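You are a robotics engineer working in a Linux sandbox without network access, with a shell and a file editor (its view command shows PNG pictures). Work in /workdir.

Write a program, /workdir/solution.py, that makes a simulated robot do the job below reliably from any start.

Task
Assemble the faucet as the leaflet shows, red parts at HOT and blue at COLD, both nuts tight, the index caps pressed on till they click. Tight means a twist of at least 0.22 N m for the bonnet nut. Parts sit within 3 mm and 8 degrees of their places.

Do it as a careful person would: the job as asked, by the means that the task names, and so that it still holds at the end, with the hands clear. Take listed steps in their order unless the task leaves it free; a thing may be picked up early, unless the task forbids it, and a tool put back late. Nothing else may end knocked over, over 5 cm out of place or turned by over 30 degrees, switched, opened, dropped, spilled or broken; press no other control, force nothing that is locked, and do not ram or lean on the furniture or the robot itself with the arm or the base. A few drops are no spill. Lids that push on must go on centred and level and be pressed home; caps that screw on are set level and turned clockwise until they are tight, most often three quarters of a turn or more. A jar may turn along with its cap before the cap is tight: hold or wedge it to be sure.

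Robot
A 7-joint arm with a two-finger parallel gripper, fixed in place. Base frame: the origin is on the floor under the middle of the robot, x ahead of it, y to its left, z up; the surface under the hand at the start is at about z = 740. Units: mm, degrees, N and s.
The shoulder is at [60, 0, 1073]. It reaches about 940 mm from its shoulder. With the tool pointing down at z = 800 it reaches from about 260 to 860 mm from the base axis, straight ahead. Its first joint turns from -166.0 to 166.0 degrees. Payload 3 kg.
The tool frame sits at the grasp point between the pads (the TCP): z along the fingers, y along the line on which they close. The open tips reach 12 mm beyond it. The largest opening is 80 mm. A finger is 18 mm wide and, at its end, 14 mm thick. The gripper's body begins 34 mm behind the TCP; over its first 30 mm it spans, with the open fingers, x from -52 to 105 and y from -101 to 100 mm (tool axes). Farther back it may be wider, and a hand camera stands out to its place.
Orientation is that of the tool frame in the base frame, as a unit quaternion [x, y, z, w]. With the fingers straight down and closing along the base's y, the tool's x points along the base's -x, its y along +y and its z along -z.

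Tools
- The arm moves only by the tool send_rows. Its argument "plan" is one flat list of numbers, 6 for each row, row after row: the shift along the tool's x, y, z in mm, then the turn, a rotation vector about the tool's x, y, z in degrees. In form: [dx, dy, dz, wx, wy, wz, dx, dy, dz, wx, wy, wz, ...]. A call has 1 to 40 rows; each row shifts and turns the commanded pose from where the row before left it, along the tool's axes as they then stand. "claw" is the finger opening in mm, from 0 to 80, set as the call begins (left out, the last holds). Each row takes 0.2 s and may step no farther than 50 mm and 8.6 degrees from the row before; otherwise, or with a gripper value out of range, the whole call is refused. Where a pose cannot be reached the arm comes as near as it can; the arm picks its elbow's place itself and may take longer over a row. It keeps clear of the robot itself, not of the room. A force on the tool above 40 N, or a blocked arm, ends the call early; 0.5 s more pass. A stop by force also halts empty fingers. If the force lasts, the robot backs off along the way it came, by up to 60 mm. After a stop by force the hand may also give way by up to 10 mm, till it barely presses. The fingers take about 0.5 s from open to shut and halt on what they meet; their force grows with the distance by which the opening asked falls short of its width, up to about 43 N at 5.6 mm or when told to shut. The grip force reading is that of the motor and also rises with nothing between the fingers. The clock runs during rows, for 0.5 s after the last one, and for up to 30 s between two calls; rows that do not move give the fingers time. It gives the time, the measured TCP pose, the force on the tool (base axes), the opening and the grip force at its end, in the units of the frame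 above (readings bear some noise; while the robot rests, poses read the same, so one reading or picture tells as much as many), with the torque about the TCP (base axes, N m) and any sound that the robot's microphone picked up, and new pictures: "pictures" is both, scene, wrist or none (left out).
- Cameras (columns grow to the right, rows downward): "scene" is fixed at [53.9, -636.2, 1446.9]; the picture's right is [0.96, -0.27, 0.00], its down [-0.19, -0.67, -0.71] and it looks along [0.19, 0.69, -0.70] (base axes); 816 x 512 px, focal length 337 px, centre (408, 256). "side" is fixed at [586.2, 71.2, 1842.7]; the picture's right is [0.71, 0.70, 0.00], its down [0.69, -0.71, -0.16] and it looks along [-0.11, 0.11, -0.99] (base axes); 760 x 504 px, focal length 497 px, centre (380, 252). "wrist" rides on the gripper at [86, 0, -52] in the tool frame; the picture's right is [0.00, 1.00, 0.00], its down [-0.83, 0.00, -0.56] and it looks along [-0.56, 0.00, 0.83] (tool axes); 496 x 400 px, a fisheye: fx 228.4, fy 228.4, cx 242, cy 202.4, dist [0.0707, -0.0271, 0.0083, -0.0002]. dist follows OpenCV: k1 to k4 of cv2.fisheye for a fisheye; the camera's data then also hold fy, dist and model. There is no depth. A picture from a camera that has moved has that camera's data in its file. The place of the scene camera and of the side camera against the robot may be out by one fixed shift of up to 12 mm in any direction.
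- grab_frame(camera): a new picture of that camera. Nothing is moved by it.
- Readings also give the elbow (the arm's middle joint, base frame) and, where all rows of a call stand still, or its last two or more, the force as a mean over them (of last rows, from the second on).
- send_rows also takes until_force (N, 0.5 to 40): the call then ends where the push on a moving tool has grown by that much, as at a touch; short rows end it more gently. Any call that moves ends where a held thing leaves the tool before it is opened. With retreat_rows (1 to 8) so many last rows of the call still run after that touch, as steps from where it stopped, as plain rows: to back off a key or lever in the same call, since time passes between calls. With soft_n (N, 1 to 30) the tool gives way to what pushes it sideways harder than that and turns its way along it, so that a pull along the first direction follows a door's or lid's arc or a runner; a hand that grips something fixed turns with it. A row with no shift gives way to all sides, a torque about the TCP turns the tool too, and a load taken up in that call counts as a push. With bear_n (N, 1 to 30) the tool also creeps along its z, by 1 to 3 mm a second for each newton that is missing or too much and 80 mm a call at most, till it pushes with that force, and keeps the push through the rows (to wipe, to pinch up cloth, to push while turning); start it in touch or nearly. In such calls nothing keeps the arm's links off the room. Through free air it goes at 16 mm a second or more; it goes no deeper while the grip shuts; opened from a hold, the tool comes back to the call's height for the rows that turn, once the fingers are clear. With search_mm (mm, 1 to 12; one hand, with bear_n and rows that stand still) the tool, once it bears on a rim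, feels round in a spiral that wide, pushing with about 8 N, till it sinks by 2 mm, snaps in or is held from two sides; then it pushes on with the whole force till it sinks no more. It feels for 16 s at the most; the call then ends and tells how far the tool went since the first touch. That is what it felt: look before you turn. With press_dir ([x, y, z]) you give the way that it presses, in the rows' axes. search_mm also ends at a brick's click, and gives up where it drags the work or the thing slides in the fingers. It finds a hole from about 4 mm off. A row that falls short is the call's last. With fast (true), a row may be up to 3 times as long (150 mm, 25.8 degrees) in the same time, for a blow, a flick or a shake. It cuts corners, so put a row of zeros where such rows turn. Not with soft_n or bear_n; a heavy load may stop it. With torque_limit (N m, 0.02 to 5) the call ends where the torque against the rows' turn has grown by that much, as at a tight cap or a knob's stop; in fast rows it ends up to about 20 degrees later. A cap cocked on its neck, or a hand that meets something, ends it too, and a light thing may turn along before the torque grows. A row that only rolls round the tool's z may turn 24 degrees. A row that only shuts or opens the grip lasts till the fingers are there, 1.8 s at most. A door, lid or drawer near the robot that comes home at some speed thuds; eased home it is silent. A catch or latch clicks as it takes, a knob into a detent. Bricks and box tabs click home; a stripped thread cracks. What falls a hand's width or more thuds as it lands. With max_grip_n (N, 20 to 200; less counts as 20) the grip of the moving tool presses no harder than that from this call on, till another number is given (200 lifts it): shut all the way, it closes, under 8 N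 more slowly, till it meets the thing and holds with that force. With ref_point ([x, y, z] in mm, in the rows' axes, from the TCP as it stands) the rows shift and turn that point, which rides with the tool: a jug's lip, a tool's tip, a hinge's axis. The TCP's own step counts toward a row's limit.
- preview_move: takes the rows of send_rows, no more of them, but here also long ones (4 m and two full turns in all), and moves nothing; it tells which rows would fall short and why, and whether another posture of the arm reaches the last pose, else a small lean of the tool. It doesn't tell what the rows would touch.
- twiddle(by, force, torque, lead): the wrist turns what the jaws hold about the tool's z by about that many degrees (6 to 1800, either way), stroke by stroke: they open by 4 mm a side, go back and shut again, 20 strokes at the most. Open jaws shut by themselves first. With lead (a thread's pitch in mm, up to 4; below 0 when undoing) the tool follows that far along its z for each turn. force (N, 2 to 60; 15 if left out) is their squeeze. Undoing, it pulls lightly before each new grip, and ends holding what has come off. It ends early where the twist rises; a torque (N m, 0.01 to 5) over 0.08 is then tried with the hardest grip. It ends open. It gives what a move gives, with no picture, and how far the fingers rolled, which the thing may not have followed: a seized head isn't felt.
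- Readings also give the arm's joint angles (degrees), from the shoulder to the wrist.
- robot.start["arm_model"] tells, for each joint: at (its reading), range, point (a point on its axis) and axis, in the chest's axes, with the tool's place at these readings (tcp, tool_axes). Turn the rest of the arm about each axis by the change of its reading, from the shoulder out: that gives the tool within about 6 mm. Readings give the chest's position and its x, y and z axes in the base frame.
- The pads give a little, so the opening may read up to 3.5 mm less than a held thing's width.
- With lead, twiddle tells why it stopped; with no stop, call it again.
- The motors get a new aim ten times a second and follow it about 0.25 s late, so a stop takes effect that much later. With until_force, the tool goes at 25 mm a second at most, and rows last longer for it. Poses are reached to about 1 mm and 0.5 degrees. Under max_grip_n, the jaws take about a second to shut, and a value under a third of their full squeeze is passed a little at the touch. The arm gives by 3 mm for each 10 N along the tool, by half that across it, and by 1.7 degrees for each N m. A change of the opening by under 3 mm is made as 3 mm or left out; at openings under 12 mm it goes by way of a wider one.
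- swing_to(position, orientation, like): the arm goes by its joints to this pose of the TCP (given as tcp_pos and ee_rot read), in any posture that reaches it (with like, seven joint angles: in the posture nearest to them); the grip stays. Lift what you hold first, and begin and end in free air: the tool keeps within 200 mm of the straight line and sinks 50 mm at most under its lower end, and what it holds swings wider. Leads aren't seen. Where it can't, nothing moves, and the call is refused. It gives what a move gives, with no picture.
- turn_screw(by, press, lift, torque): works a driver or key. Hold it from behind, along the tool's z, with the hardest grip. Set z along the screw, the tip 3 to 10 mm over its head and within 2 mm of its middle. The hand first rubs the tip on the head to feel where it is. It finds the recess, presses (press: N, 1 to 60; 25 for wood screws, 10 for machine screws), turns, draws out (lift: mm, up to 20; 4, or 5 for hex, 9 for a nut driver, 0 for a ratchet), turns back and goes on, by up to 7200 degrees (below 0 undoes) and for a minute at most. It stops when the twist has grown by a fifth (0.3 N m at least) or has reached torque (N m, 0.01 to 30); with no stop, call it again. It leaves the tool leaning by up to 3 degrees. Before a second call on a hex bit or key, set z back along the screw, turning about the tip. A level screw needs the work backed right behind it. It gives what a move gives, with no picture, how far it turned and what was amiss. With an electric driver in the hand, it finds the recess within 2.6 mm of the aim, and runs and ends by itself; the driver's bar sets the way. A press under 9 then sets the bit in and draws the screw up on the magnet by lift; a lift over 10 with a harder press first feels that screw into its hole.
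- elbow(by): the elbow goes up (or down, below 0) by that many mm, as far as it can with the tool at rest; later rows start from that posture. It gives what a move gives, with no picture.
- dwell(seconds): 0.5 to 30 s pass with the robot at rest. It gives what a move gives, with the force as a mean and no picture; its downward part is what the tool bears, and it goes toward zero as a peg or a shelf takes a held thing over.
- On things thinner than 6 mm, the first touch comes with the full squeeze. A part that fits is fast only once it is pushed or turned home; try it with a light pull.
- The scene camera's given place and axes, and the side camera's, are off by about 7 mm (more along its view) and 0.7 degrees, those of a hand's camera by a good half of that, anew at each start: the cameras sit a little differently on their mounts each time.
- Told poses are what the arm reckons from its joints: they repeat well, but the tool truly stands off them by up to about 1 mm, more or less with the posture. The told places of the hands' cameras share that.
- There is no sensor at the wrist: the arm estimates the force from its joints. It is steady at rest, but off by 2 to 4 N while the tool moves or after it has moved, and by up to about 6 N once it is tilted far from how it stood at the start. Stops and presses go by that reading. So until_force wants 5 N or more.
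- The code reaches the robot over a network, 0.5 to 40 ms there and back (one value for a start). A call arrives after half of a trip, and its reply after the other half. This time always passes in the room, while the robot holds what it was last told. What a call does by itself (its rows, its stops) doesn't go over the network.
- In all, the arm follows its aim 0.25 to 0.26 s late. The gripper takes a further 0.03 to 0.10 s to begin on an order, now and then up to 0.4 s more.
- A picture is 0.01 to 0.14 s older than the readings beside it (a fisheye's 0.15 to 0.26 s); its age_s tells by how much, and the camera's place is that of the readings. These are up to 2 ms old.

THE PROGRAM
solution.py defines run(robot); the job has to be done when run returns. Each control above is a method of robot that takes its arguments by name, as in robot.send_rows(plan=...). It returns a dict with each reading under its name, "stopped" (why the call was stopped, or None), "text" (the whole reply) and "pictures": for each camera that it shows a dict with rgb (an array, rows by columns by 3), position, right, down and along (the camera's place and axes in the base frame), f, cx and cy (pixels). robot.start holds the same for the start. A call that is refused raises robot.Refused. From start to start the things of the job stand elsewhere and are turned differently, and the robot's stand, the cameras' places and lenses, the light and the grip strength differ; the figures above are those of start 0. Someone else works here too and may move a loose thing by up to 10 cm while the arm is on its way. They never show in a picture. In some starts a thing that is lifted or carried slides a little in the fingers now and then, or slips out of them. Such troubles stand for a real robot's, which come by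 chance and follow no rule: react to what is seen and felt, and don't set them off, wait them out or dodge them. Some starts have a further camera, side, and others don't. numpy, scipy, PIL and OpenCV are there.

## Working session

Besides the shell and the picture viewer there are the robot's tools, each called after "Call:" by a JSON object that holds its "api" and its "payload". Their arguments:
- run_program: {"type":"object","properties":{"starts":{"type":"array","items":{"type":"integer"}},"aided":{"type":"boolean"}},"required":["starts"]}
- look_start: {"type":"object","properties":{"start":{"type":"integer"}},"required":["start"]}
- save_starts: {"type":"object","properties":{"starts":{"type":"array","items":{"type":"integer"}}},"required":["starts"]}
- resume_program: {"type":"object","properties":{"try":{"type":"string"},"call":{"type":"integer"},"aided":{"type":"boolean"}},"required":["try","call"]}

Start 0 reads:
time_s: 0.0
tcp_pos: [430.4, 119.8, 1020.9]
ee_rot: [-0.001, 1.0, 0.0, 0.0]
ft_force: [0.0, 0.0, 0.0]
wrist_torque: [0.0, 0.0, 0.0]
opening: 79.9
grasp_force: 0.1
joint angles: [16.3, -24.1, 1.6, 151.5, 0.8, 52.7, 17.2]
elbow: [7.0, -13.2, 1395.1]
chest position: [-0.2, 0.0, 1073.0]
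chest axes: [[1.0, 0.0, 0.0], [0.0, 1.0, 0.0], [0.0, 0.0, 1.0]]
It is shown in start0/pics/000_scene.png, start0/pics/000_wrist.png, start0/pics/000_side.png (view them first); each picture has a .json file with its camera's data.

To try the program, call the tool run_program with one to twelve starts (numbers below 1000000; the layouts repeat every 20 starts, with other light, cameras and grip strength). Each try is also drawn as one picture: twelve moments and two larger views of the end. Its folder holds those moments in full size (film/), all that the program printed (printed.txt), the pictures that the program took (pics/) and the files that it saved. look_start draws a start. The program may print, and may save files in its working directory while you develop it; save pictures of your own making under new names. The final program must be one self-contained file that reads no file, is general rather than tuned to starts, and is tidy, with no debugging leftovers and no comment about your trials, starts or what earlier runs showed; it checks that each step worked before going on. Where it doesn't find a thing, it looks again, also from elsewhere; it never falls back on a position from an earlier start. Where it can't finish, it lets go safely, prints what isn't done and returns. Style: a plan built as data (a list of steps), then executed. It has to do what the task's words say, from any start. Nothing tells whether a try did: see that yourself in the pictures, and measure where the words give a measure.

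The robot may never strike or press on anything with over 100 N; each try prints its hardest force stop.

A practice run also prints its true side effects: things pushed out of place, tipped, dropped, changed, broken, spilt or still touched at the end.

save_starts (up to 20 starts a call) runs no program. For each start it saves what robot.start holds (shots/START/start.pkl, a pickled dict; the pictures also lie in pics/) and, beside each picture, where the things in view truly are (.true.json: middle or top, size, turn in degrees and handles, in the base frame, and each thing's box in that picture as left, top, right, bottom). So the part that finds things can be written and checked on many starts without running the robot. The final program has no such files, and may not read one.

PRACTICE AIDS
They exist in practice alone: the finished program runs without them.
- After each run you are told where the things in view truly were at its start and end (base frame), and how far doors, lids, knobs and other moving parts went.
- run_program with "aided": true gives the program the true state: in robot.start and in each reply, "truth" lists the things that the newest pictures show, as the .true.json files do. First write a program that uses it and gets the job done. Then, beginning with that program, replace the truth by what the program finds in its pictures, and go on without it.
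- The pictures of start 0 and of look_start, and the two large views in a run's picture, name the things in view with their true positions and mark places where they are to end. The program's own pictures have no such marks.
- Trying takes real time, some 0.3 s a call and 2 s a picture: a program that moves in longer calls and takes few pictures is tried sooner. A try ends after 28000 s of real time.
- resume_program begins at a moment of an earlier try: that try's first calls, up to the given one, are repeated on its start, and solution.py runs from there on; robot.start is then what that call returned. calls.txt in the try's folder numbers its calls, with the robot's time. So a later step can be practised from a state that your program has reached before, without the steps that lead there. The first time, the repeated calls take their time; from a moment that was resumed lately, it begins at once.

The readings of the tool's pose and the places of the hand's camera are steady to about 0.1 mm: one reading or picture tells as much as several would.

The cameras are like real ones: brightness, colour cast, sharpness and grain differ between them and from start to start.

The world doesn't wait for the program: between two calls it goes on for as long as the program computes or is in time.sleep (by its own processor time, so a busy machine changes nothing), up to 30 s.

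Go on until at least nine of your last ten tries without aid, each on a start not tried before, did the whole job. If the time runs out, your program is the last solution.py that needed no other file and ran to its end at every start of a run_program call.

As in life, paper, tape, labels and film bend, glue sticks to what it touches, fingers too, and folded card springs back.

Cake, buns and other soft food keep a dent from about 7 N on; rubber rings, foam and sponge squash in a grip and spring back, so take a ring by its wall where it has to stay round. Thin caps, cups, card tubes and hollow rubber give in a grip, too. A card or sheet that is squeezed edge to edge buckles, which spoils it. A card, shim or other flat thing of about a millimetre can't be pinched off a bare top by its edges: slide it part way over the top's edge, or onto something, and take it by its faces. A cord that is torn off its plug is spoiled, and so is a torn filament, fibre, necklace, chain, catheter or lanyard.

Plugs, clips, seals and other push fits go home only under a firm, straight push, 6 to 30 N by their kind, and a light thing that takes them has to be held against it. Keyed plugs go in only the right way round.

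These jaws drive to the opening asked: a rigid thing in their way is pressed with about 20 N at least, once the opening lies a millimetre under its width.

```bash
cd /workdir; ls -laR . | head -50; cat start0/pics/*.json; nproc; free -g; python3 -V
```

```text
.:
total 16
drwxr-xr-x  4 agent agent 4096 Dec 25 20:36 .
drwxr-xr-x 22 root  root  4096 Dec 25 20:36 ..
drwxr-xr-x  2 agent agent 4096 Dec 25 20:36 pics
drwxr-xr-x  3 agent agent 4096 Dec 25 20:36 start0

./pics:
total 8
drwxr-xr-x 2 agent agent 4096 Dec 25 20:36 .
drwxr-xr-x 4 agent agent 4096 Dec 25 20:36 ..

./start0:
total 12
drwxr-xr-x 3 agent agent 4096 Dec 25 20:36 .
drwxr-xr-x 4 agent agent 4096 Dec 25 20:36 ..
drwxr-xr-x 2 agent agent 4096 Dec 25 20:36 pics

./start0/pics:
total 1336
drwxr-xr-x 2 agent agent   4096 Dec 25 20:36 .
drwxr-xr-x 3 agent agent   4096 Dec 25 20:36 ..
-rw-r--r-- 1 agent agent    196 Jan  1  1970 000_scene.json
-rw-r--r-- 1 agent agent 527632 Jan  1  1970 000_scene.png
-rw-r--r-- 1 agent agent    194 Jan  1  1970 000_side.json
-rw-r--r-- 1 agent agent 556374 Jan  1  1970 000_side.png
-rw-r--r-- 1 agent agent    269 Jan  1  1970 000_wrist.json
-rw-r--r-- 1 agent agent 261051 Jan  1  1970 000_wrist.png
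{"position": [53.9, -636.2, 1446.9], "right": [0.9629, -0.2699, 0.0], "down": [-0.1888, -0.6736, -0.7146], "along": [0.1929, 0.6881, -0.6996], "f": 336.6, "cx": 408.0, "cy": 256.0, "age_s": 0.071}{"position": [586.2, 71.2, 1842.7], "right": [0.7149, 0.6993, 0.0], "down": [0.6904, -0.7058, -0.1585], "along": [-0.1108, 0.1133, -0.9874], "f": 497.3, "cx": 380.0, "cy": 252.0, "age_s": 0.071}{"position": [344.9, 119.6, 1072.5], "right": [-0.0022, 1.0, 0.0003], "down": [0.8272, 0.0017, 0.5619], "along": [0.5619, 0.0015, -0.8272], "f": 228.4, "cx": 242.0, "cy": 202.4, "fy": 228.4, "dist": [0.0707, -0.0271, 0.0083, -0.0002], "model": "fisheye", "age_s": 0.24}2
               total        used        free      shared  buff/cache   available
Mem:               3           0           3           0           0           3
Swap:              0           0           0
Python 3.13.15
```

View /workdir/start0/pics/000_scene.png

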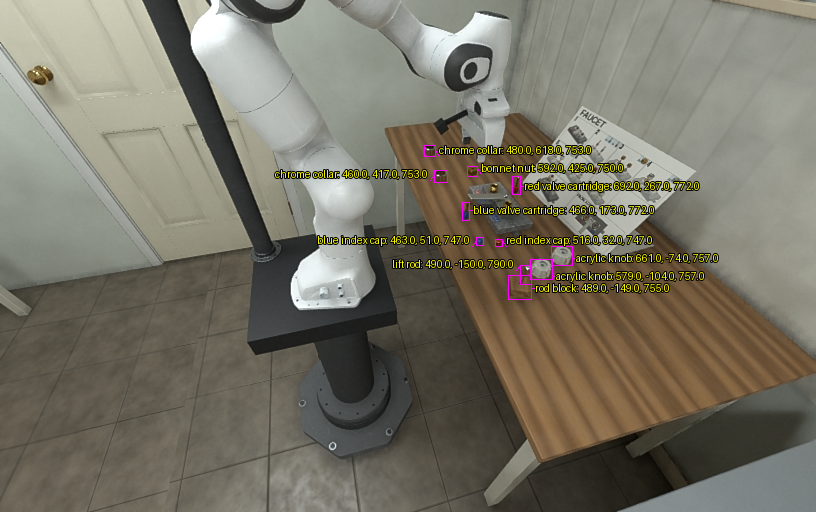

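View /workdir/start0/pics/000_wrist.png

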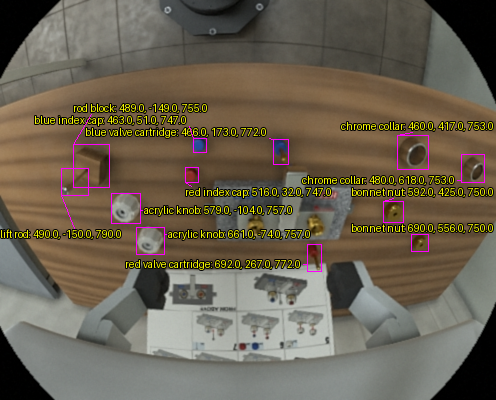

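View /workdir/start0/pics/000_side.png

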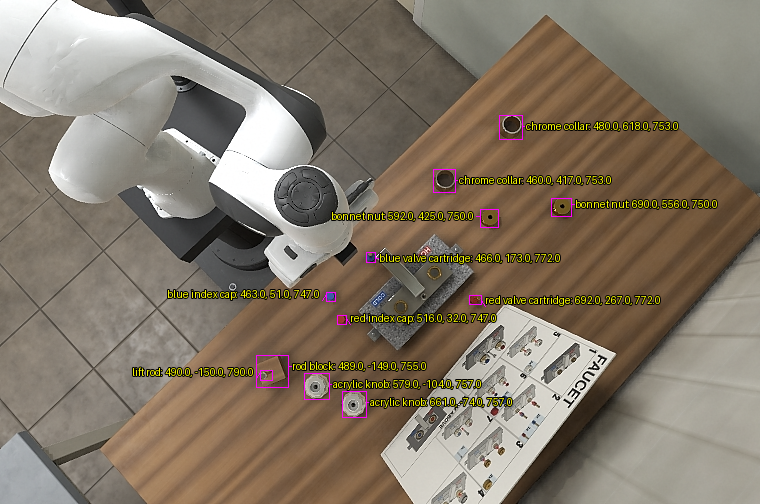

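Call:
{"api": "save_starts", "payload": {"starts": [0,1,2,3,4,5,6,7,8,9,10,11,12,13,14,15,16,17,18,19]}}

```text
shots/0: start.pkl, pics/000_scene.true.json, pics/000_wrist.true.json, pics/000_side.true.json
shots/1: start.pkl, pics/000_scene.true.json, pics/000_wrist.true.json, pics/000_side.true.json
shots/2: start.pkl, pics/000_scene.true.json, pics/000_wrist.true.json, pics/000_side.true.json
shots/3: start.pkl, pics/000_scene.true.json, pics/000_wrist.true.json, pics/000_side.true.json
shots/4: start.pkl, pics/000_scene.true.json, pics/000_wrist.true.json, pics/000_side.true.json
shots/5: start.pkl, pics/000_scene.true.json, pics/000_wrist.true.json, pics/000_side.true.json
shots/6: start.pkl, pics/000_scene.true.json, pics/000_wrist.true.json, pics/000_side.true.json
shots/7: start.pkl, pics/000_scene.true.json, pics/000_wrist.true.json, pics/000_side.true.json
shots/8: start.pkl, pics/000_scene.true.json, pics/000_wrist.true.json, pics/000_side.true.json
shots/9: start.pkl, pics/000_scene.true.json, pics/000_wrist.true.json, pics/000_side.true.json
shots/10: start.pkl, pics/000_scene.true.json, pics/000_wrist.true.json, pics/000_side.true.json
shots/11: start.pkl, pics/000_scene.true.json, pics/000_wrist.true.json, pics/000_side.true.json
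shots/12: start.pkl, pics/000_scene.true.json, pics/000_wrist.true.json, pics/000_side.true.json
shots/13: start.pkl, pics/000_scene.true.json, pics/000_wrist.true.json, pics/000_side.true.json
shots/14: start.pkl, pics/000_scene.true.json, pics/000_wrist.true.json, pics/000_side.true.json
shots/15: start.pkl, pics/000_scene.true.json, pics/000_wrist.true.json, pics/000_side.true.json
shots/16: start.pkl, pics/000_scene.true.json, pics/000_wrist.true.json, pics/000_side.true.json
shots/17: start.pkl, pics/000_scene.true.json, pics/000_wrist.true.json, pics/000_side.true.json
shots/18: start.pkl, pics/000_scene.true.json, pics/000_wrist.true.json, pics/000_side.true.json
shots/19: start.pkl, pics/000_scene.true.json, pics/000_wrist.true.json, pics/000_side.true.json
```

Call:
{"api": "look_start", "payload": {"start": 1}}

```text
time_s: 0.0
tcp_pos: [466.7, -132.7, 1062.4]
ee_rot: [0.0, 1.0, 0.0, 0.0]
ft_force: [0.0, 0.0, 0.0]
wrist_torque: [0.0, 0.0, 0.0]
opening: 80.0
grasp_force: 0.0
joint angles: [-8.5, -20.4, -9.1, 141.3, -3.7, 58.9, -15.1]
elbow: [25.0, -8.0, 1397.9]
chest position: [-0.1, 0.0, 1073.1]
chest axes: [[1.0, 0.0, 0.0], [0.0, 1.0, 0.0], [0.0, 0.0, 1.0]]
pictures: runs/002_start1/pics/000_scene.png, runs/002_start1/pics/000_wrist.png, runs/002_start1/pics/000_side.png
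```

```bash
cd /workdir; ls -R shots/0 runs; cat shots/0/pics/000_side.true.json; echo; python3 -c "
import pickle
d=pickle.load(open('shots/0/start.pkl','rb'))
for k,v in d.items():
    if k=='pictures':
        for c,p in v.items(): print(c,{a:(b if a!='rgb' else b.shape) for a,b in p.items()})
    else: print(k,v)
"; pip list 2>/dev/null
```

```text
runs:
002_start1

runs/002_start1:
pics

runs/002_start1/pics:
000_scene.json
000_scene.png
000_side.json
000_side.png
000_wrist.json
000_wrist.png

shots/0:
pics
start.pkl

shots/0/pics:
000_scene.json
000_scene.png
000_scene.true.json
000_side.json
000_side.png
000_side.true.json
000_wrist.json
000_wrist.png
000_wrist.true.json
{"time_s": 0.0, "things": [{"name": "red valve cartridge", "centre": [692.0, 267.0, 772.0], "size": [19.0, 19.0, 64.0], "yaw": -142.0, "tilt": 0, "foot_top_z": [740.0, 804.0], "box": [469, 295, 481, 304]}, {"name": "chrome collar", "centre": [480.0, 618.0, 753.0], "size": [49.0, 49.0, 26.0], "yaw": -80.0, "tilt": 0, "foot_top_z": [740.0, 766.0], "box": [499, 115, 522, 139]}, {"name": "acrylic knob", "centre": [661.0, -74.0, 757.0], "size": [52.0, 49.0, 34.0], "yaw": -87.0, "tilt": 0, "foot_top_z": [740.0, 774.0], "box": [342, 391, 366, 417]}, {"name": "blue valve cartridge", "centre": [466.0, 173.0, 772.0], "size": [19.0, 19.0, 64.0], "yaw": -56.0, "tilt": 0, "foot_top_z": [740.0, 804.0], "box": [366, 252, 375, 262]}, {"name": "chrome collar", "centre": [460.0, 417.0, 753.0], "size": [49.0, 49.0, 26.0], "yaw": 21.0, "tilt": 0, "foot_top_z": [740.0, 766.0], "box": [433, 169, 455, 192]}, {"name": "acrylic knob", "centre": [579.0, -104.0, 757.0], "size": [52.0, 49.0, 34.0], "yaw": 176.0, "tilt": 0, "foot_top_z": [740.0, 774.0], "box": [304, 373, 329, 399]}, {"name": "lift rod", "centre": [490.0, -150.0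, 790.0], "size": [14.0, 14.0, 91.0], "yaw": -113.0, "tilt": 2, "foot_top_z": [745.0, 836.0], "box": [260, 370, 272, 380]}, {"name": "bonnet nut", "centre": [690.0, 556.0, 750.0], "size": [37.0, 37.0, 20.0], "yaw": -34.0, "tilt": 0, "foot_top_z": [740.0, 760.0], "box": [551, 198, 571, 216]}, {"name": "red index cap", "centre": [516.0, 32.0, 747.0], "size": [20.0, 20.0, 15.0], "yaw": 158.0, "tilt": 0, "foot_top_z": [740.0, 755.0], "box": [337, 315, 346, 324]}, {"name": "bonnet nut", "centre": [592.0, 425.0, 750.0], "size": [37.0, 37.0, 20.0], "yaw": -142.0, "tilt": 0, "foot_top_z": [740.0, 760.0], "box": [480, 209, 498, 227]}, {"name": "blue index cap", "centre": [463.0, 51.0, 747.0], "size": [20.0, 20.0, 15.0], "yaw": 157.0, "tilt": 0, "foot_top_z": [740.0, 755.0], "box": [326, 292, 335, 301]}, {"name": "rod block", "centre": [489.0, -149.0, 755.0], "size": [50.0, 50.0, 30.0], "yaw": -113.0, "tilt": 0, "foot_top_z": [740.0, 770.0], "box": [256, 355, 288, 387]}]}
stopped None
text time_s: 0.0
tcp_pos: [430.4, 119.8, 1020.9]
ee_rot: [-0.001, 1.0, 0.0, 0.0]
ft_force: [0.0, 0.0, 0.0]
wrist_torque: [0.0, 0.0, 0.0]
opening: 79.9
grasp_force: 0.1
joint angles: [16.3, -24.1, 1.6, 151.5, 0.8, 52.7, 17.2]
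elbow: [7.0, -13.2, 1395.1]
chest position: [-0.2, 0.0, 1073.0]
chest axes: [[1.0, 0.0, 0.0], [0.0, 1.0, 0.0], [0.0, 0.0, 1.0]]
time_s 0.0
tcp_pos [430.4, 119.8, 1020.9]
ee_rot [-0.001, 1.0, 0.0, 0.0]
ft_force [0.0, 0.0, 0.0]
wrist_torque [0.0, 0.0, 0.0]
opening 79.9
grasp_force 0.1
joint angles [16.3, -24.1, 1.6, 151.5, 0.8, 52.7, 17.2]
elbow [7.0, -13.2, 1395.1]
chest position [-0.2, 0.0, 1073.0]
chest axes [[1.0, 0.0, 0.0], [0.0, 1.0, 0.0], [0.0, 0.0, 1.0]]
scene {'position': array([  53.9, -636.2, 1446.9]), 'right': array([ 0.9629, -0.2699,  0.    ]), 'down': array([-0.1888, -0.6736, -0.7146]), 'along': array([ 0.1929,  0.6881, -0.6996]), 'f': 336.6, 'cx': 408.0, 'cy': 256.0, 'age_s': 0.071, 'rgb': (512, 816, 3)}
wrist {'position': array([ 344.9,  119.6, 1072.5]), 'right': array([-2.2e-03,  1.0e+00,  3.0e-04]), 'down': array([0.8272, 0.0017, 0.5619]), 'along': array([ 0.5619,  0.0015, -0.8272]), 'f': 228.4, 'cx': 242.0, 'cy': 202.4, 'fy': 228.4, 'dist': array([ 0.0707, -0.0271,  0.0083, -0.0002]), 'model': 'fisheye', 'age_s': 0.24, 'rgb': (400, 496, 3)}
side {'position': array([ 586.2,   71.2, 1842.7]), 'right': array([0.7149, 0.6993, 0.    ]), 'down': array([ 0.6904, -0.7058, -0.1585]), 'along': array([-0.1108,  0.1133, -0.9874]), 'f': 497.3, 'cx': 380.0, 'cy': 252.0, 'age_s': 0.071, 'rgb': (504, 760, 3)}
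arm_model {'at': [16.31, -24.15, 1.61, 151.46, 0.82, 52.72, 17.2], 'range': [[-164.0, 164.0], [-99.0, 99.0], [-164.0, 164.0], [6.0, 174.0], [-164.0, 164.0], [-33.0, 179.0], [-209.0, 119.0]], 'point': [[60.0, 0.0, 0.0], [60.0, 0.0, 0.0], [-64.1, -36.3, 288.3], [7.5, -12.9, 322.1], [346.5, 93.7, 154.9], [346.5, 93.7, 154.9], [430.5, 119.8, 47.9]], 'axis': [[0.0, 0.0, 1.0], [-0.2808, 0.9598, 0.0], [-0.3927, -0.1149, 0.9125], [-0.3053, 0.9522, -0.0115], [0.7595, 0.2362, -0.6062], [-0.297, 0.9549, -0.0002], [-0.0006, -0.0003, -1.0]], 'slides': [False, False, False, False, False, False, False], 'tcp': [430.4, 119.8, -52.1], 'tool_axes': [[-1.0, -0.0013, 0.0006], [-0.0013, 1.0, -0.0003], [-0.0006, -0.0003, -1.0]]}
```

View /workdir/runs/002_start1/pics/000_scene.png

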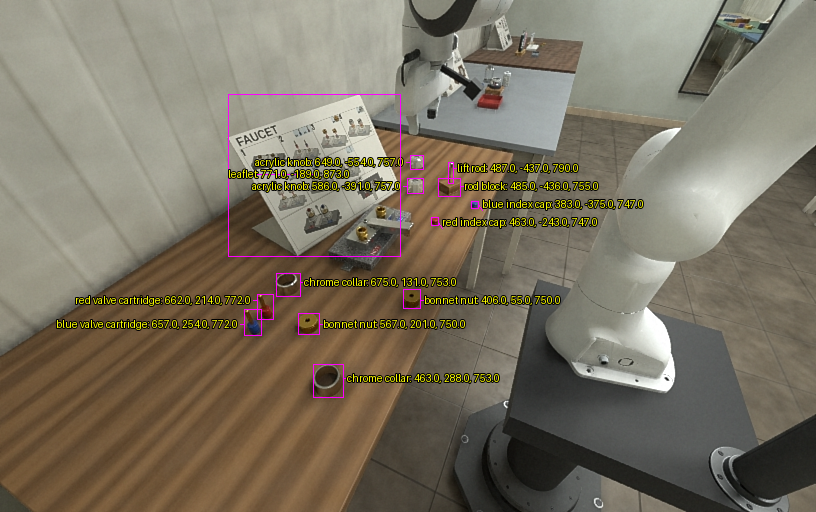

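View /workdir/runs/002_start1/pics/000_side.png

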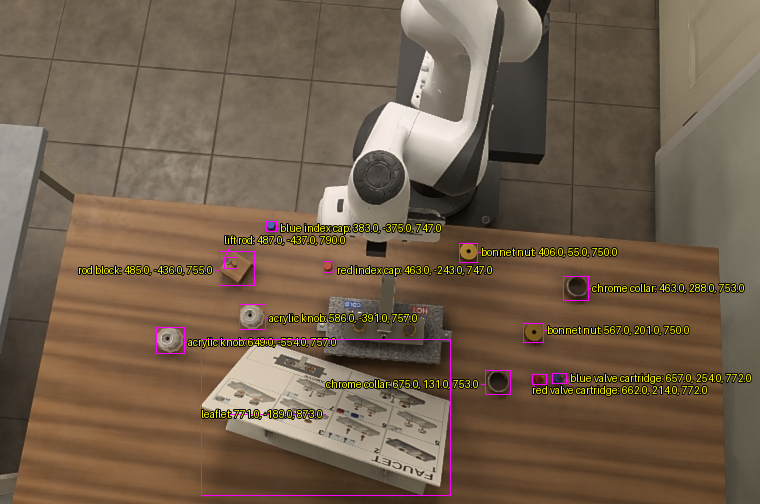

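```bash
cd /workdir; mkdir -p dev; cat > dev/tab.py <<'E'
import json,pickle,glob
import numpy as np
for s in range(20):
    d=pickle.load(open(f'shots/{s}/start.pkl','rb'))
    th={}
    for f in glob.glob(f'shots/{s}/pics/*.true.json'):
        for t in json.load(open(f))['things']:
            th[(t['name'],tuple(t['centre']))]=t
    print('==',s,d['tcp_pos'],d['ee_rot'],list(d['pictures']),d['arm_model']['point'][0],d['chest position'], d['joint angles'])
    w=d['pictures']['wrist']; print('   wrist',w['position'],w['along'],w['f'],w['cx'],w['cy'],w['rgb'].shape,w.get('dist'), 'scene',d['pictures']['scene']['position'],d['pictures']['scene']['f'],d['pictures']['scene']['rgb'].shape)
    print('   '+'; '.join(f"{k[0]} {[int(x) for x in k[1]]} {int(th[k]['yaw'])}" for k in sorted(th)))
E
python3 dev/tab.py; python3 -c "
import numpy,scipy,cv2,PIL; print(numpy.__version__,scipy.__version__,cv2.__version__,PIL.__version__)"; python3 -c "import matplotlib"; python3 -c "import torch"; python3 -c "import sklearn"; which gcc g++ cc
```

```text
== 0 [430.4, 119.8, 1020.9] [-0.001, 1.0, 0.0, 0.0] ['scene', 'wrist', 'side'] [60.0, 0.0, 0.0] [-0.2, 0.0, 1073.0] [16.3, -24.1, 1.6, 151.5, 0.8, 52.7, 17.2]
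   wrist [ 344.9  119.6 1072.5] [ 0.5619  0.0015 -0.8272] 228.4 242.0 202.4 (400, 496, 3) [ 0.0707 -0.0271  0.0083 -0.0002] scene [  53.9 -636.2 1446.9] 336.6 (512, 816, 3)
   acrylic knob [579, -104, 757] 176; acrylic knob [661, -74, 757] -87; blue index cap [463, 51, 747] 157; blue valve cartridge [466, 173, 772] -56; bonnet nut [592, 425, 750] -142; bonnet nut [690, 556, 750] -34; chrome collar [460, 417, 753] 21; chrome collar [480, 618, 753] -80; lift rod [490, -150, 790] -113; red index cap [516, 32, 747] 158; red valve cartridge [692, 267, 772] -142; rod block [489, -149, 755] -113
== 1 [466.7, -132.7, 1062.4] [0.0, 1.0, 0.0, 0.0] ['scene', 'wrist', 'side'] [60.0, 0.0, 0.0] [-0.1, 0.0, 1073.1] [-8.5, -20.4, -9.1, 141.3, -3.7, 58.9, -15.1]
   wrist [ 380.6 -132.1 1113.6] [ 0.5613  0.0013 -0.8276] 228.4 242.0 202.4 (400, 496, 3) [ 0.0707 -0.0271  0.0083 -0.0002] scene [ 226.1  486.1 1287.8] 334.0 (512, 816, 3)
   acrylic knob [586, -391, 757] -171; acrylic knob [649, -554, 757] -87; blue index cap [383, -375, 747] 45; blue valve cartridge [657, 254, 772] 70; bonnet nut [406, 55, 750] 32; bonnet nut [567, 201, 750] -161; chrome collar [463, 288, 753] 22; chrome collar [675, 131, 753] -161; leaflet [771, -189, 873] -103; lift rod [487, -437, 790] -117; red index cap [463, -243, 747] -110; red valve cartridge [662, 214, 772] 154; rod block [485, -436, 755] -117
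== 2 [64.8, 409.5, 1058.8] [0.0, 1.0, 0.0, 0.0] ['scene', 'wrist', 'side'] [60.0, 0.0, 0.0] [-0.1, 0.0, 1073.0] [70.9, -24.4, 17.5, 144.6, 8.3, 59.0, 82.6]
   wrist [ -21.9  409.4 1110.2] [ 5.622e-01 -3.000e-04 -8.270e-01] 228.4 242.0 202.4 (400, 496, 3) [ 0.0707 -0.0271  0.0083 -0.0002] scene [  50.3  641.  1283. ] 286.2 (512, 816, 3)
   acrylic knob [478, 547, 757] -10; acrylic knob [550, 429, 757] 85; blue index cap [307, 392, 747] -85; blue valve cartridge [1, 624, 772] 133; bonnet nut [300, 787, 750] -69; bonnet nut [413, 638, 750] 112; chrome collar [254, 515, 753] -17; chrome collar [266, 339, 753] 169; lift rod [520, 127, 790] -29; red index cap [493, 329, 747] 57; red valve cartridge [162, 696, 772] 138
== 3 [409.2, 366.9, 1014.5] [-0.001, 1.0, 0.0, 0.0] ['scene', 'wrist', 'side'] [60.0, 0.0, 0.0] [-0.0, -0.1, 1072.8] [46.4, -3.1, 0.0, 131.2, 0.0, 51.9, 46.4]
   wrist [ 322.4  366.4 1065.6] [ 0.5623  0.0025 -0.827 ] 228.4 242.0 202.4 (400, 496, 3) [ 0.0707 -0.0271  0.0083 -0.0002] scene [  57.9 -488.  1446.8] 392.0 (512, 816, 3)
   acrylic knob [550, -264, 757] -22; acrylic knob [567, 46, 757] 9; blue index cap [744, -143, 747] 80; blue valve cartridge [587, 318, 772] 22; bonnet nut [746, 452, 750] 30; bonnet nut [901, 252, 750] -91; chrome collar [532, 441, 753] -144; chrome collar [660, 247, 753] 159; lift rod [626, -132, 790] -81; red index cap [557, -176, 747] -73; red valve cartridge [720, 337, 772] 168
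== 4 [398.9, 135.6, 1059.4] [0.0, 1.0, 0.0, 0.0] ['scene', 'wrist', 'side'] [60.0, 0.0, 0.0] [0.1, -0.1, 1073.0] [20.4, -32.1, 1.3, 151.7, 0.8, 60.3, 21.1]
   wrist [ 312.8  135.5 1110.8] [ 0.5634 -0.0012 -0.8261] 228.4 242.0 202.4 (400, 496, 3) [ 0.0707 -0.0271  0.0083 -0.0002] scene [ 402.6  485.7 1287. ] 362.0 (512, 816, 3)
   acrylic knob [591, 20, 757] 59; acrylic knob [674, -179, 757] -24; blue index cap [625, -59, 747] 98; blue valve cartridge [894, 308, 772] 81; bonnet nut [678, 356, 750] -40; bonnet nut [769, 289, 750] 9; chrome collar [571, 138, 753] 115; chrome collar [681, 209, 753] -132; lift rod [739, -352, 790] -115; red index cap [590, -147, 747] -50; red valve cartridge [640, 279, 772] 28
== 5 [365.5, 155.0, 1109.0] [0.0, 1.0, 0.0, -0.001] ['scene', 'wrist', 'side'] [60.0, 0.0, 0.0] [0.0, 0.1, 1072.9] [25.2, -38.9, 1.4, 149.0, 1.0, 69.9, 26.0]
   wrist [ 278.7  155.1 1160.6] [ 5.612e-01  5.000e-04 -8.277e-01] 228.4 242.0 202.4 (400, 496, 3) [ 0.0707 -0.0271  0.0083 -0.0002] scene [ 390.9 -485.4 1450.6] 414.3 (512, 816, 3)
   acrylic knob [477, 312, 757] 55; acrylic knob [627, 367, 757] 178; blue index cap [325, 240, 747] -117; blue valve cartridge [243, 421, 772] -146; bonnet nut [99, 593, 750] 120; bonnet nut [234, 665, 750] 106; chrome collar [-75, 642, 753] 14; chrome collar [347, 341, 753] -2; lift rod [531, 120, 790] -28; red index cap [521, 243, 747] -53; red valve cartridge [119, 687, 772] 78; rod block [529, 119, 755] -28
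== 6 [392.7, 120.3, 1084.5] [0.0, 1.0, 0.0, -0.001] ['scene', 'wrist', 'side'] [60.0, 0.0, 0.0] [0.1, 0.1, 1073.1] [20.3, -35.7, -0.4, 150.5, -0.2, 65.3, 20.1]
   wrist [ 306.5  120.2 1136.4] [ 5.619e-01 -3.000e-04 -8.272e-01] 228.4 242.0 202.4 (400, 496, 3) [ 0.0707 -0.0271  0.0083 -0.0002] scene [ 396.6  643.9 1442.1] 273.5 (512, 816, 3)
   acrylic knob [238, 491, 757] -171; acrylic knob [488, 244, 757] -23; blue index cap [443, 413, 747] -129; blue valve cartridge [-23, 810, 772] -157; bonnet nut [139, 812, 750] -153; bonnet nut [218, 800, 750] 128; chrome collar [176, 667, 753] -122; chrome collar [301, 414, 753] 75; lift rod [510, 339, 790] -75; red index cap [446, 286, 747] -53; red valve cartridge [207, 546, 772] 147; rod block [508, 339, 755] -75
== 7 [481.1, 60.0, 1062.7] [0.0, 1.0, 0.0, 0.0] ['scene', 'wrist', 'side'] [60.0, 0.0, 0.0] [0.0, 0.1, 1072.9] [7.9, -20.6, 0.2, 141.7, 0.1, 58.9, 8.0]
   wrist [ 395.3   59.1 1114.2] [ 5.623e-01 -2.000e-04 -8.269e-01] 228.4 242.0 202.4 (400, 496, 3) [ 0.0707 -0.0271  0.0083 -0.0002] scene [  65.2  643.9 1289.2] 415.2 (512, 816, 3)
   acrylic knob [512, 175, 757] -11; acrylic knob [664, 204, 757] -163; blue index cap [604, 104, 747] -4; blue valve cartridge [403, 333, 772] -17; bonnet nut [420, 506, 750] -147; bonnet nut [520, 576, 750] -143; chrome collar [297, 434, 753] -173; chrome collar [427, 413, 753] 166; lift rod [714, -28, 790] -28; red index cap [695, 96, 747] 97; red valve cartridge [542, 660, 772] -96; rod block [713, -29, 755] -28
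== 8 [343.6, 441.8, 1093.0] [0.0, 1.0, 0.001, 0.0] ['scene', 'wrist', 'side'] [60.0, 0.0, 0.0] [-0.1, 0.1, 1073.0] [57.2, -4.8, 0.1, 121.0, 0.0, 63.8, 57.3]
   wrist [ 256.8  441.6 1144.4] [ 5.625e-01  7.000e-04 -8.269e-01] 228.4 242.0 202.4 (400, 496, 3) [ 0.0707 -0.0271  0.0083 -0.0002] scene [ 405.9 -486.8 1447. ] 334.1 (512, 816, 3)
   acrylic knob [520, 401, 757] 52; acrylic knob [561, 185, 757] -136; blue index cap [348, 296, 747] 1; blue valve cartridge [236, 656, 772] 151; bonnet nut [155, 636, 750] 4; bonnet nut [171, 555, 750] 28; chrome collar [116, 465, 753] -132; chrome collar [196, 428, 753] 132; leaflet [516, 694, 873] -41; lift rod [469, 268, 790] -13; red index cap [425, 139, 747] 18; red valve cartridge [52, 628, 772] 115; rod block [468, 267, 755] -13
== 9 [464.9, 292.5, 1051.4] [0.0, 1.0, -0.001, -0.001] ['scene', 'wrist', 'side'] [60.0, 0.0, 0.0] [0.1, -0.1, 1073.0] [35.7, -6.9, 0.1, 129.6, -0.1, 57.4, 35.8]
   wrist [ 379.1  292.2 1102.9] [ 0.5618 -0.0016 -0.8272] 228.4 242.0 202.4 (400, 496, 3) [ 0.0707 -0.0271  0.0083 -0.0002] scene [  54.1  641.7 1443.1] 362.7 (512, 816, 3)
   acrylic knob [323, 286, 757] 24; acrylic knob [494, 415, 757] -80; blue index cap [474, 324, 747] -7; blue valve cartridge [250, 659, 772] -99; bonnet nut [196, 629, 750] 127; bonnet nut [203, 752, 750] -23; chrome collar [116, 572, 753] 128; chrome collar [146, 434, 753] -170; lift rod [627, 238, 790] -58; red index cap [507, 142, 747] -49; red valve cartridge [321, 637, 772] -74; rod block [625, 238, 755] -58
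== 10 [436.2, 281.6, 1013.2] [0.0, 1.0, 0.0, 0.0] ['scene', 'wrist', 'side'] [60.0, 0.0, 0.0] [-0.0, -0.1, 1073.1] [36.7, -9.0, 0.1, 138.1, 0.0, 50.9, 36.8]
   wrist [ 350.3  281.7 1064.3] [ 0.5625  0.     -0.8268] 228.4 242.0 202.4 (400, 496, 3) [ 0.0707 -0.0271  0.0083 -0.0002] scene [  58.5 -484.7 1451. ] 414.8 (512, 816, 3)
   acrylic knob [426, 70, 757] -27; acrylic knob [662, -10, 757] -78; blue index cap [555, -59, 747] 163; blue valve cartridge [691, 160, 772] -9; bonnet nut [631, 412, 750] -54; bonnet nut [688, 486, 750] 23; chrome collar [443, 520, 753] 97; chrome collar [660, 302, 753] 103; lift rod [617, -199, 790] -55; red index cap [487, -61, 747] -23; red valve cartridge [473, 426, 772] 69
== 11 [433.4, 218.5, 1066.8] [0.0, 1.0, 0.0, 0.0] ['scene', 'wrist', 'side'] [60.0, 0.0, 0.0] [0.1, 0.0, 1073.0] [28.5, -19.6, 1.7, 140.2, 0.7, 59.4, 29.8]
   wrist [ 346.6  218.5 1118.2] [ 5.627e-01 -8.000e-04 -8.267e-01] 228.4 242.0 202.4 (400, 496, 3) [ 0.0707 -0.0271  0.0083 -0.0002] scene [ 220.  -486.2 1446.3] 412.0 (512, 816, 3)
   acrylic knob [654, -89, 757] -19; acrylic knob [726, 86, 757] -2; blue index cap [500, -59, 747] -128; blue valve cartridge [586, 398, 772] 177; bonnet nut [623, 303, 750] 62; bonnet nut [713, 291, 750] 164; chrome collar [488, 209, 753] -137; chrome collar [515, 45, 753] -72; lift rod [518, -304, 790] -80; red index cap [455, -131, 747] 81; red valve cartridge [436, 464, 772] 119
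== 12 [98.1, -363.3, 1015.1] [0.0, 1.0, 0.0, 0.0] ['scene', 'wrist', 'side'] [60.0, 0.0, 0.0] [-0.0, 0.1, 1072.8] [-83.2, -28.4, -0.9, 155.9, -0.5, 52.5, -83.6]
   wrist [  11.1 -362.7 1066.4] [ 5.622e-01 -2.000e-04 -8.270e-01] 228.4 242.0 202.4 (400, 496, 3) [ 0.0707 -0.0271  0.0083 -0.0002] scene [ 394.7 -644.7 1442.3] 316.5 (512, 816, 3)
   acrylic knob [175, -535, 757] -124; acrylic knob [356, -683, 757] 160; blue index cap [339, -452, 747] 176; blue valve cartridge [502, -505, 772] -30; bonnet nut [705, -153, 750] 142; bonnet nut [781, -176, 750] -167; chrome collar [492, -293, 753] -85; chrome collar [625, -104, 753] -93; lift rod [314, -539, 790] -146; red index cap [236, -435, 747] -168; red valve cartridge [545, -91, 772] 56; rod block [313, -537, 755] -146
== 13 [124.3, 454.3, 1105.4] [0.002, 1.0, 0.0, -0.001] ['scene', 'wrist', 'side'] [60.0, 0.0, 0.0] [-0.2, 0.1, 1073.0] [75.3, -16.9, 6.1, 131.7, 2.1, 65.1, 80.5]
   wrist [  38.4  454.7 1157. ] [ 0.5616 -0.0013 -0.8275] 228.4 242.0 202.4 (400, 496, 3) [ 0.0707 -0.0271  0.0083 -0.0002] scene [ 227.3  496.6 1442.5] 282.3 (512, 816, 3)
   acrylic knob [635, 321, 757] 171; acrylic knob [780, 338, 757] -149; blue index cap [544, 315, 747] 59; blue valve cartridge [495, 590, 772] -98; bonnet nut [250, 502, 750] -88; bonnet nut [478, 660, 750] 65; chrome collar [367, 456, 753] -4; chrome collar [471, 387, 753] 24; lift rod [758, 245, 790] -76; red index cap [569, 171, 747] -168; red valve cartridge [274, 611, 772] -92
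== 14 [-24.0, 376.7, 1073.4] [-0.001, 1.0, -0.001, 0.001] ['scene', 'wrist', 'side'] [60.0, 0.0, 0.0] [0.1, 0.1, 1073.1] [70.2, -33.0, 29.7, 146.4, 17.4, 64.2, 87.9]
   wrist [-110.3  377.1 1124.6] [ 0.5643 -0.0013 -0.8256] 228.4 242.0 202.4 (400, 496, 3) [ 0.0707 -0.0271  0.0083 -0.0002] scene [ 216.3  643.  1442.5] 363.2 (512, 816, 3)
   acrylic knob [196, 507, 757] 79; acrylic knob [396, 390, 757] 152; blue index cap [354, 242, 747] 176; blue valve cartridge [106, 530, 772] -179; bonnet nut [62, 627, 750] -24; bonnet nut [162, 609, 750] 95; chrome collar [246, 716, 753] -50; chrome collar [425, 609, 753] 8; lift rod [595, 323, 790] -30; red index cap [406, 210, 747] 157; red valve cartridge [187, 688, 772] -147
== 15 [480.1, 69.3, 1024.0] [0.0, 1.0, 0.0, 0.0] ['scene', 'wrist', 'side'] [60.0, 0.0, 0.0] [-0.2, -0.1, 1073.0] [9.0, -17.6, 0.4, 145.1, 0.1, 52.5, 9.2]
   wrist [ 393.6   68.7 1075.5] [ 5.612e-01  2.000e-04 -8.277e-01] 228.4 242.0 202.4 (400, 496, 3) [ 0.0707 -0.0271  0.0083 -0.0002] scene [ 407.8 -486.9 1287.8] 339.1 (512, 816, 3)
   acrylic knob [517, 50, 757] -75; acrylic knob [625, -288, 757] 32; blue index cap [428, 134, 747] 113; blue valve cartridge [721, 135, 772] -16; bonnet nut [499, 343, 750] -1; bonnet nut [538, 241, 750] 81; chrome collar [455, 493, 753] -90; chrome collar [615, 363, 753] 162; lift rod [625, -111, 790] -55; red index cap [503, -180, 747] -18; red valve cartridge [478, 258, 772] -128; rod block [623, -111, 755] -55
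== 16 [369.2, 314.8, 1036.0] [0.0, 1.0, 0.0, 0.0] ['scene', 'wrist', 'side'] [60.0, 0.0, 0.0] [-0.0, -0.0, 1073.1] [45.0, -15.9, 0.4, 141.5, 0.2, 54.4, 45.4]
   wrist [ 283.4  314.5 1087.4] [ 5.615e-01 -1.000e-04 -8.275e-01] 228.4 242.0 202.4 (400, 496, 3) [ 0.0707 -0.0271  0.0083 -0.0002] scene [ 399.5 -483.5 1289.3] 421.5 (512, 816, 3)
   acrylic knob [504, 227, 757] 169; acrylic knob [687, 89, 757] -152; blue index cap [577, -97, 747] 170; blue valve cartridge [688, 174, 772] 1; bonnet nut [575, 382, 750] 24; bonnet nut [647, 420, 750] -11; chrome collar [422, 471, 753] -82; chrome collar [462, 98, 753] 75; lift rod [585, -171, 790] -113; red index cap [420, 8, 747] -50; red valve cartridge [513, 492, 772] -7
== 17 [299.9, 438.4, 1019.0] [0.0, 1.0, 0.0, 0.0] ['scene', 'wrist', 'side'] [60.0, 0.0, 0.0] [0.0, 0.1, 1072.9] [59.4, -4.6, 1.9, 132.1, 0.2, 52.5, 61.2]
   wrist [ 213.1  438.8 1070.5] [ 5.621e-01 -1.000e-04 -8.271e-01] 228.4 242.0 202.4 (400, 496, 3) [ 0.0707 -0.0271  0.0083 -0.0002] scene [ 389.5 -639.6 1447.3] 367.4 (512, 816, 3)
   acrylic knob [340, 641, 757] 141; acrylic knob [573, 333, 757] -89; blue index cap [307, 368, 747] 13; blue valve cartridge [452, 425, 772] -141; bonnet nut [193, 712, 750] -179; bonnet nut [224, 809, 750] -86; chrome collar [122, 443, 753] -138; chrome collar [191, 405, 753] -58; leaflet [543, 688, 873] -35; lift rod [455, 318, 790] -40; red index cap [390, 196, 747] -145; red valve cartridge [97, 818, 772] 100; rod block [453, 317, 755] -40
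== 18 [329.6, 340.9, 1089.7] [0.0, 1.0, 0.0, 0.0] ['scene', 'wrist', 'side'] [60.0, 0.0, 0.0] [0.0, -0.0, 1073.0] [63.5, -20.8, -11.0, 137.4, -4.3, 63.2, 55.2]
   wrist [ 243.1  340.5 1141.1] [ 5.618e-01  2.000e-04 -8.272e-01] 228.4 242.0 202.4 (400, 496, 3) [ 0.0707 -0.0271  0.0083 -0.0002] scene [  50.  -633.3 1449.7] 307.1 (512, 816, 3)
   acrylic knob [571, 159, 757] 161; acrylic knob [609, -109, 757] -101; blue index cap [615, -47, 747] -28; blue valve cartridge [808, 461, 772] 30; bonnet nut [615, 239, 750] -174; bonnet nut [697, 468, 750] 149; chrome collar [549, 281, 753] 73; chrome collar [823, 334, 753] -115; lift rod [697, -247, 790] -93; red index cap [537, -148, 747] 175; red valve cartridge [817, 230, 772] 85
== 19 [259.4, 429.4, 1048.8] [0.0, 1.0, 0.0, 0.0] ['scene', 'wrist', 'side'] [60.0, 0.0, 0.0] [-0.1, -0.2, 1073.1] [64.6, -11.2, 0.5, 134.7, 0.1, 56.5, 65.0]
   wrist [ 172.5  428.8 1100.3] [ 0.5638 -0.0012 -0.8259] 228.4 242.0 202.4 (400, 496, 3) [ 0.0707 -0.0271  0.0083 -0.0002] scene [ 398.4 -480.9 1454.6] 368.2 (512, 816, 3)
   acrylic knob [233, 454, 757] 24; acrylic knob [329, 342, 757] 78; blue index cap [430, 461, 747] -75; blue valve cartridge [166, 634, 772] -55; bonnet nut [-6, 755, 750] -27; bonnet nut [210, 769, 750] -24; chrome collar [25, 685, 753] -39; chrome collar [98, 760, 753] 62; lift rod [453, 397, 790] -63; red index cap [415, 249, 747] 79; red valve cartridge [337, 734, 772] 107; rod block [451, 397, 755] -63
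2.3.5 1.16.1 4.12.0 12.3.0Traceback (most recent call last):
  File "<string>", line 1, in <module>
    import matplotlib
ModuleNotFoundError: No module named 'matplotlib'
Traceback (most recent call last):
  File "<string>", line 1, in <module>
    import torch
ModuleNotFoundError: No module named 'torch'
Traceback (most recent call last):
  File "<string>", line 1, in <module>
    import sklearn
ModuleNotFoundError: No module named 'sklearn'
which: no gcc in (/usr/local/sbin:/usr/local/bin:/usr/sbin:/usr/bin:/sbin:/bin)
which: no g++ in (/usr/local/sbin:/usr/local/bin:/usr/sbin:/usr/bin:/sbin:/bin)
which: no cc in (/usr/local/sbin:/usr/local/bin:/usr/sbin:/usr/bin:/sbin:/bin)
```

```bash
cd /workdir; python3 -c "
import pickle,numpy as np,cv2
ims=[]
for s in range(20):
    d=pickle.load(open(f'shots/{s}/start.pkl','rb'))
    im=cv2.resize(d['pictures']['wrist']['rgb'],(496,400)).copy()
    cv2.putText(im,str(s),(5,20),0,0.7,(255,255,0),2)
    ims.append(im)
for k in range(2):
    m=np.vstack([np.hstack(ims[k*12+i*4:k*12+i*4+4]) for i in range(3 if k==0 else 2)])
    cv2.imwrite(f'dev/m{k}.png',m[...,::-1])
"
```

```text
(no output)
```

View /workdir/dev/m0.png

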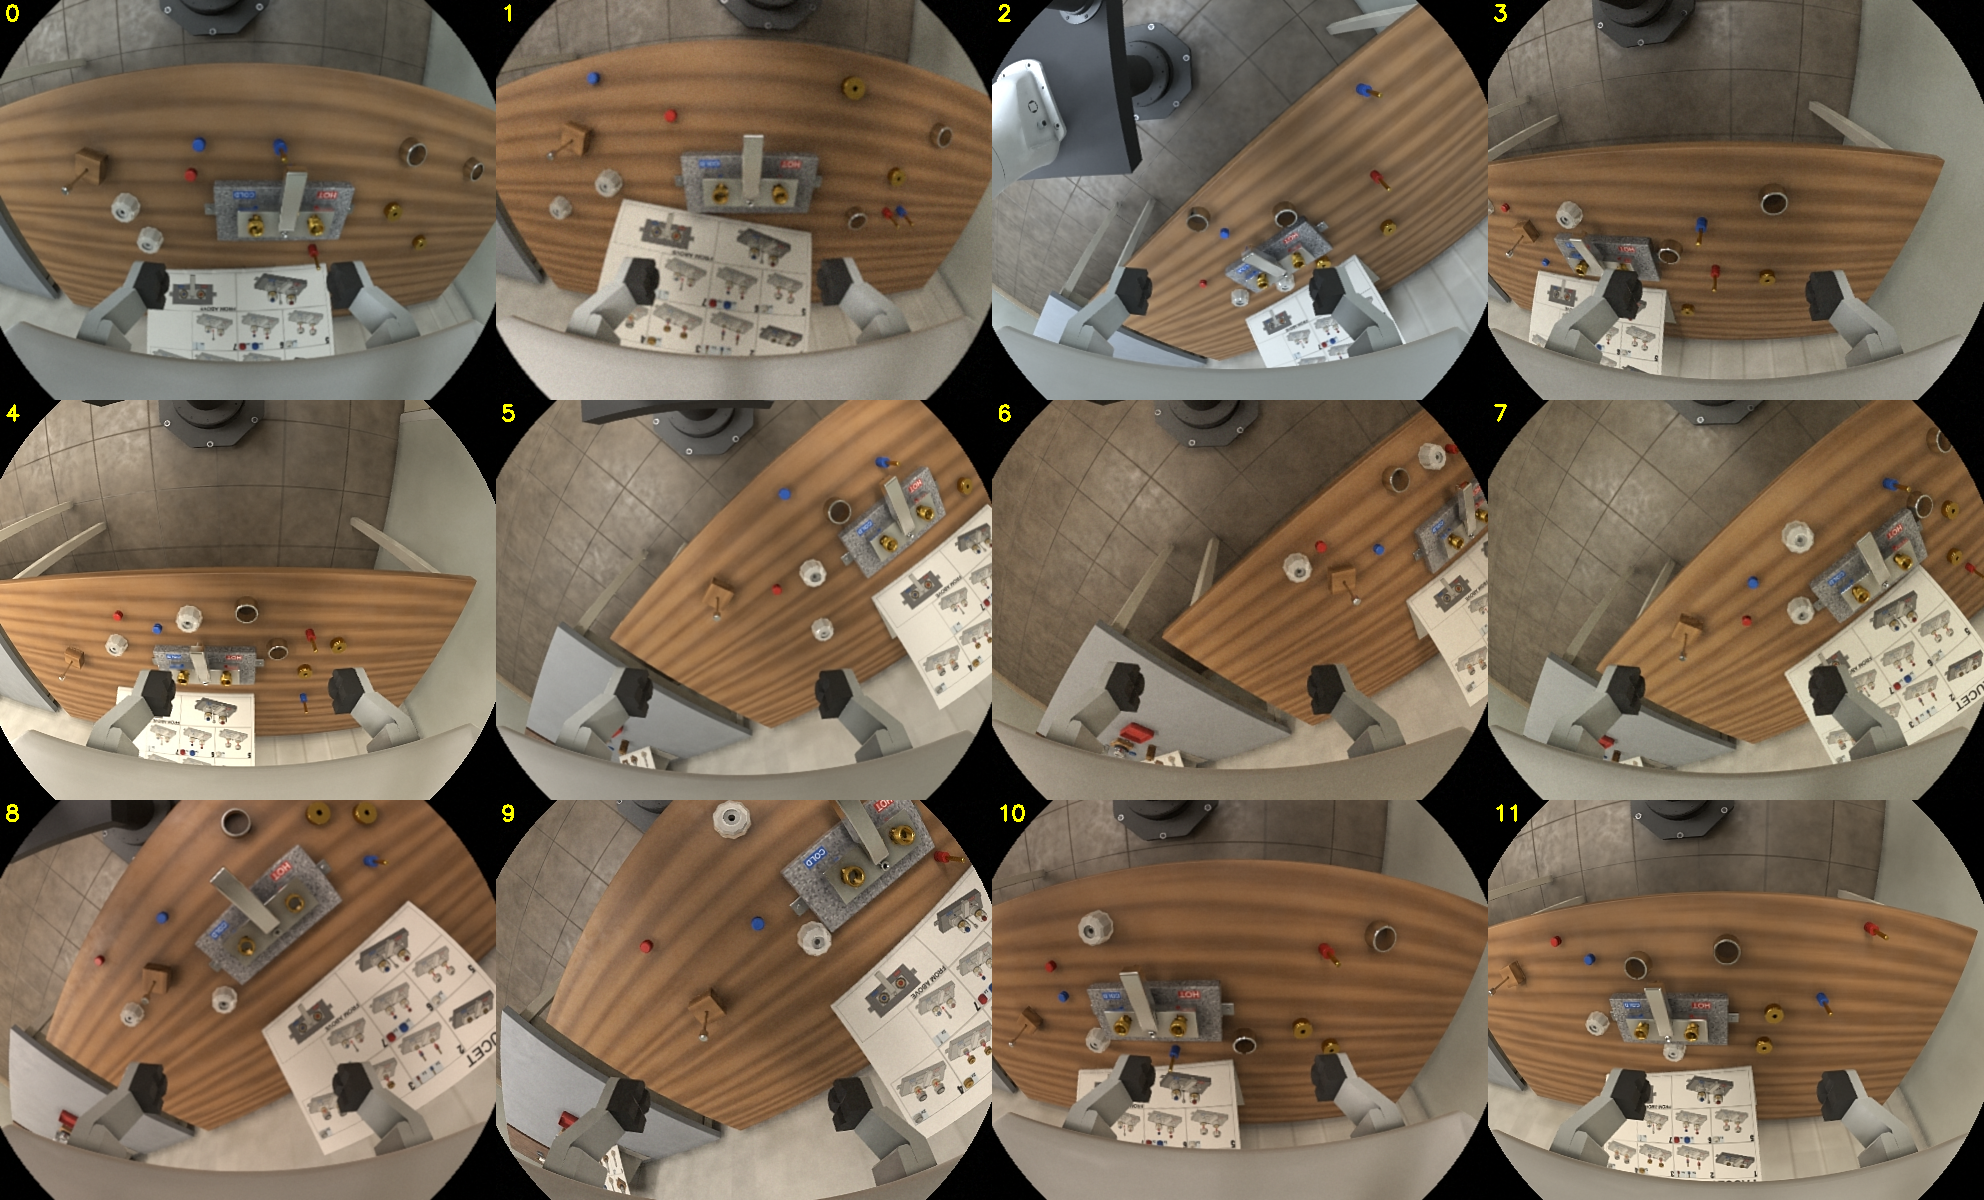

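```bash
cd /workdir; cat shots/1/pics/000_side.true.json | python3 -m json.tool | grep -A22 leaflet | tr -d '\n '; echo; cat shots/8/pics/*.true.json | tr '}' '\n' | grep leaflet
cat > dev/lib.py <<'E'
import numpy as np, cv2, pickle
from scipy.spatial.transform import Rotation as Rot
def Rdown(yaw):
    "tool pointing down; yaw 0: tool x = -base x"
    return Rot.from_euler('z',yaw,degrees=True).as_matrix()@np.diag([-1.,1,-1])
class Arm:
    def __init__(s,robot):
        s.r=robot; s.last=robot.start; s.sync(); s.n=0
    def sync(s):
        s.p=np.array(s.last['tcp_pos'],float); s.R=Rot.from_quat(s.last['ee_rot']).as_matrix()
    def rows(s,p,R,step=45,astep=8):
        p=np.array(p,float)
        rv=Rot.from_matrix(s.R.T@R).as_rotvec()
        n=int(max(1,np.ceil(np.linalg.norm(p-s.p)/step),np.ceil(np.degrees(np.linalg.norm(rv))/astep)))
        out=[];Rc=s.R.copy()
        for i in range(n):
            out.append(list(Rc.T@(p-s.p)/n)+list(np.degrees(rv)/n))
            Rc=Rc@Rot.from_rotvec(rv/n).as_matrix()
        return out
    def go(s,p,R=None,step=45,astep=8,still=0,**kw):
        if R is None: R=s.R
        rows=s.rows(p,R,step,astep)+[[0]*6]*still
        while rows:
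            s.last=s.r.send_rows(plan=[float(x) for r in rows[:40] for x in r],**(kw if len(rows)<=40 else {}))
            rows=rows[40:]
        s.p=np.array(p,float); s.R=R
        if s.last['stopped']: print('STOP',s.last['stopped']); s.sync()
        return s.last
    def snap(s,name,cam='wrist'):
        r=s.r.grab_frame(camera=cam)
        pic=r['pictures'][cam]
        pickle.dump(dict(pic=pic,tcp=s.last['tcp_pos'],q=s.last['ee_rot'],opening=s.last['opening'],truth=r.get('truth')),open(name+'.pkl','wb'))
        cv2.imwrite(name+'.png',pic['rgb'][...,::-1])
        return pic
def cam_pose(campos,target,up=(0,0,1)):
    "tool pose so that the wrist camera at campos looks at target, with picture-down towards up (hand above)"
    al=np.array(target,float)-campos; al/=np.linalg.norm(al)
    dn=np.array(up,float)-al*(al@up); dn/=np.linalg.norm(dn)
    rt=np.cross(dn,al)
    C=np.array([[0,1,0],[-.827,0,-.562],[-.562,0,.827]]).T
    R=np.array([rt,dn,al]).T@C.T
    u,_,v=np.linalg.svd(R); R=u@v
    return np.array(campos)-R@np.array([86,0,-52.]),R
E
cat > dev/e1.py <<'E'
def run(robot):
    a=Arm(robot)
    print(robot.start.keys())
    c=np.array([771,-189,873.]); yaw=np.radians(-103+90)
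    f=np.array([np.cos(yaw),np.sin(yaw),0]); l=np.array([-f[1],f[0],0])
    R=Rdown(-13)
    k=0
    for lat in (-90,0,90):
        for back,z in ((70,960),(10,1030)):
            a.go(c*[1,1,0]-f*back+l*lat+[0,0,z],R,still=2)
            print(a.last['text'])
            a.snap(f'leaf{k}'); k+=1
    a.go([500,-150,1030],Rdown(0))
    k=0
    for p in ([560,-120,950],[560,-120,900],[560,-60,880],[560,-180,880]):
        a.go(p,Rdown(0),still=2); a.snap(f'body{k}'); k+=1
E
cat dev/lib.py dev/e1.py > solution.py
```

```text
"name":"leaflet","centre":[771.0,-189.0,873.0],"size":[420.0,193.0,265.0],"yaw":-103.0,"tilt":0,"foot_top_z":[740.0,1005.0],"box":[201,339,450,495]
, {"name": "leaflet", "centre": [516.0, 694.0, 873.0], "size": [420.0, 193.0, 265.0], "yaw": -41.0, "tilt": 0, "foot_top_z": [740.0, 1005.0], "box": [251, 109, 372, 212]
, {"name": "leaflet", "centre": [516.0, 694.0, 873.0], "size": [420.0, 193.0, 265.0], "yaw": -41.0, "tilt": 0, "foot_top_z": [740.0, 1005.0], "box": [100, 181, 258, 436]
, {"name": "leaflet", "centre": [516.0, 694.0, 873.0], "size": [420.0, 193.0, 265.0], "yaw": -41.0, "tilt": 0, "foot_top_z": [740.0, 1005.0], "box": [259, 84, 512, 360]
```

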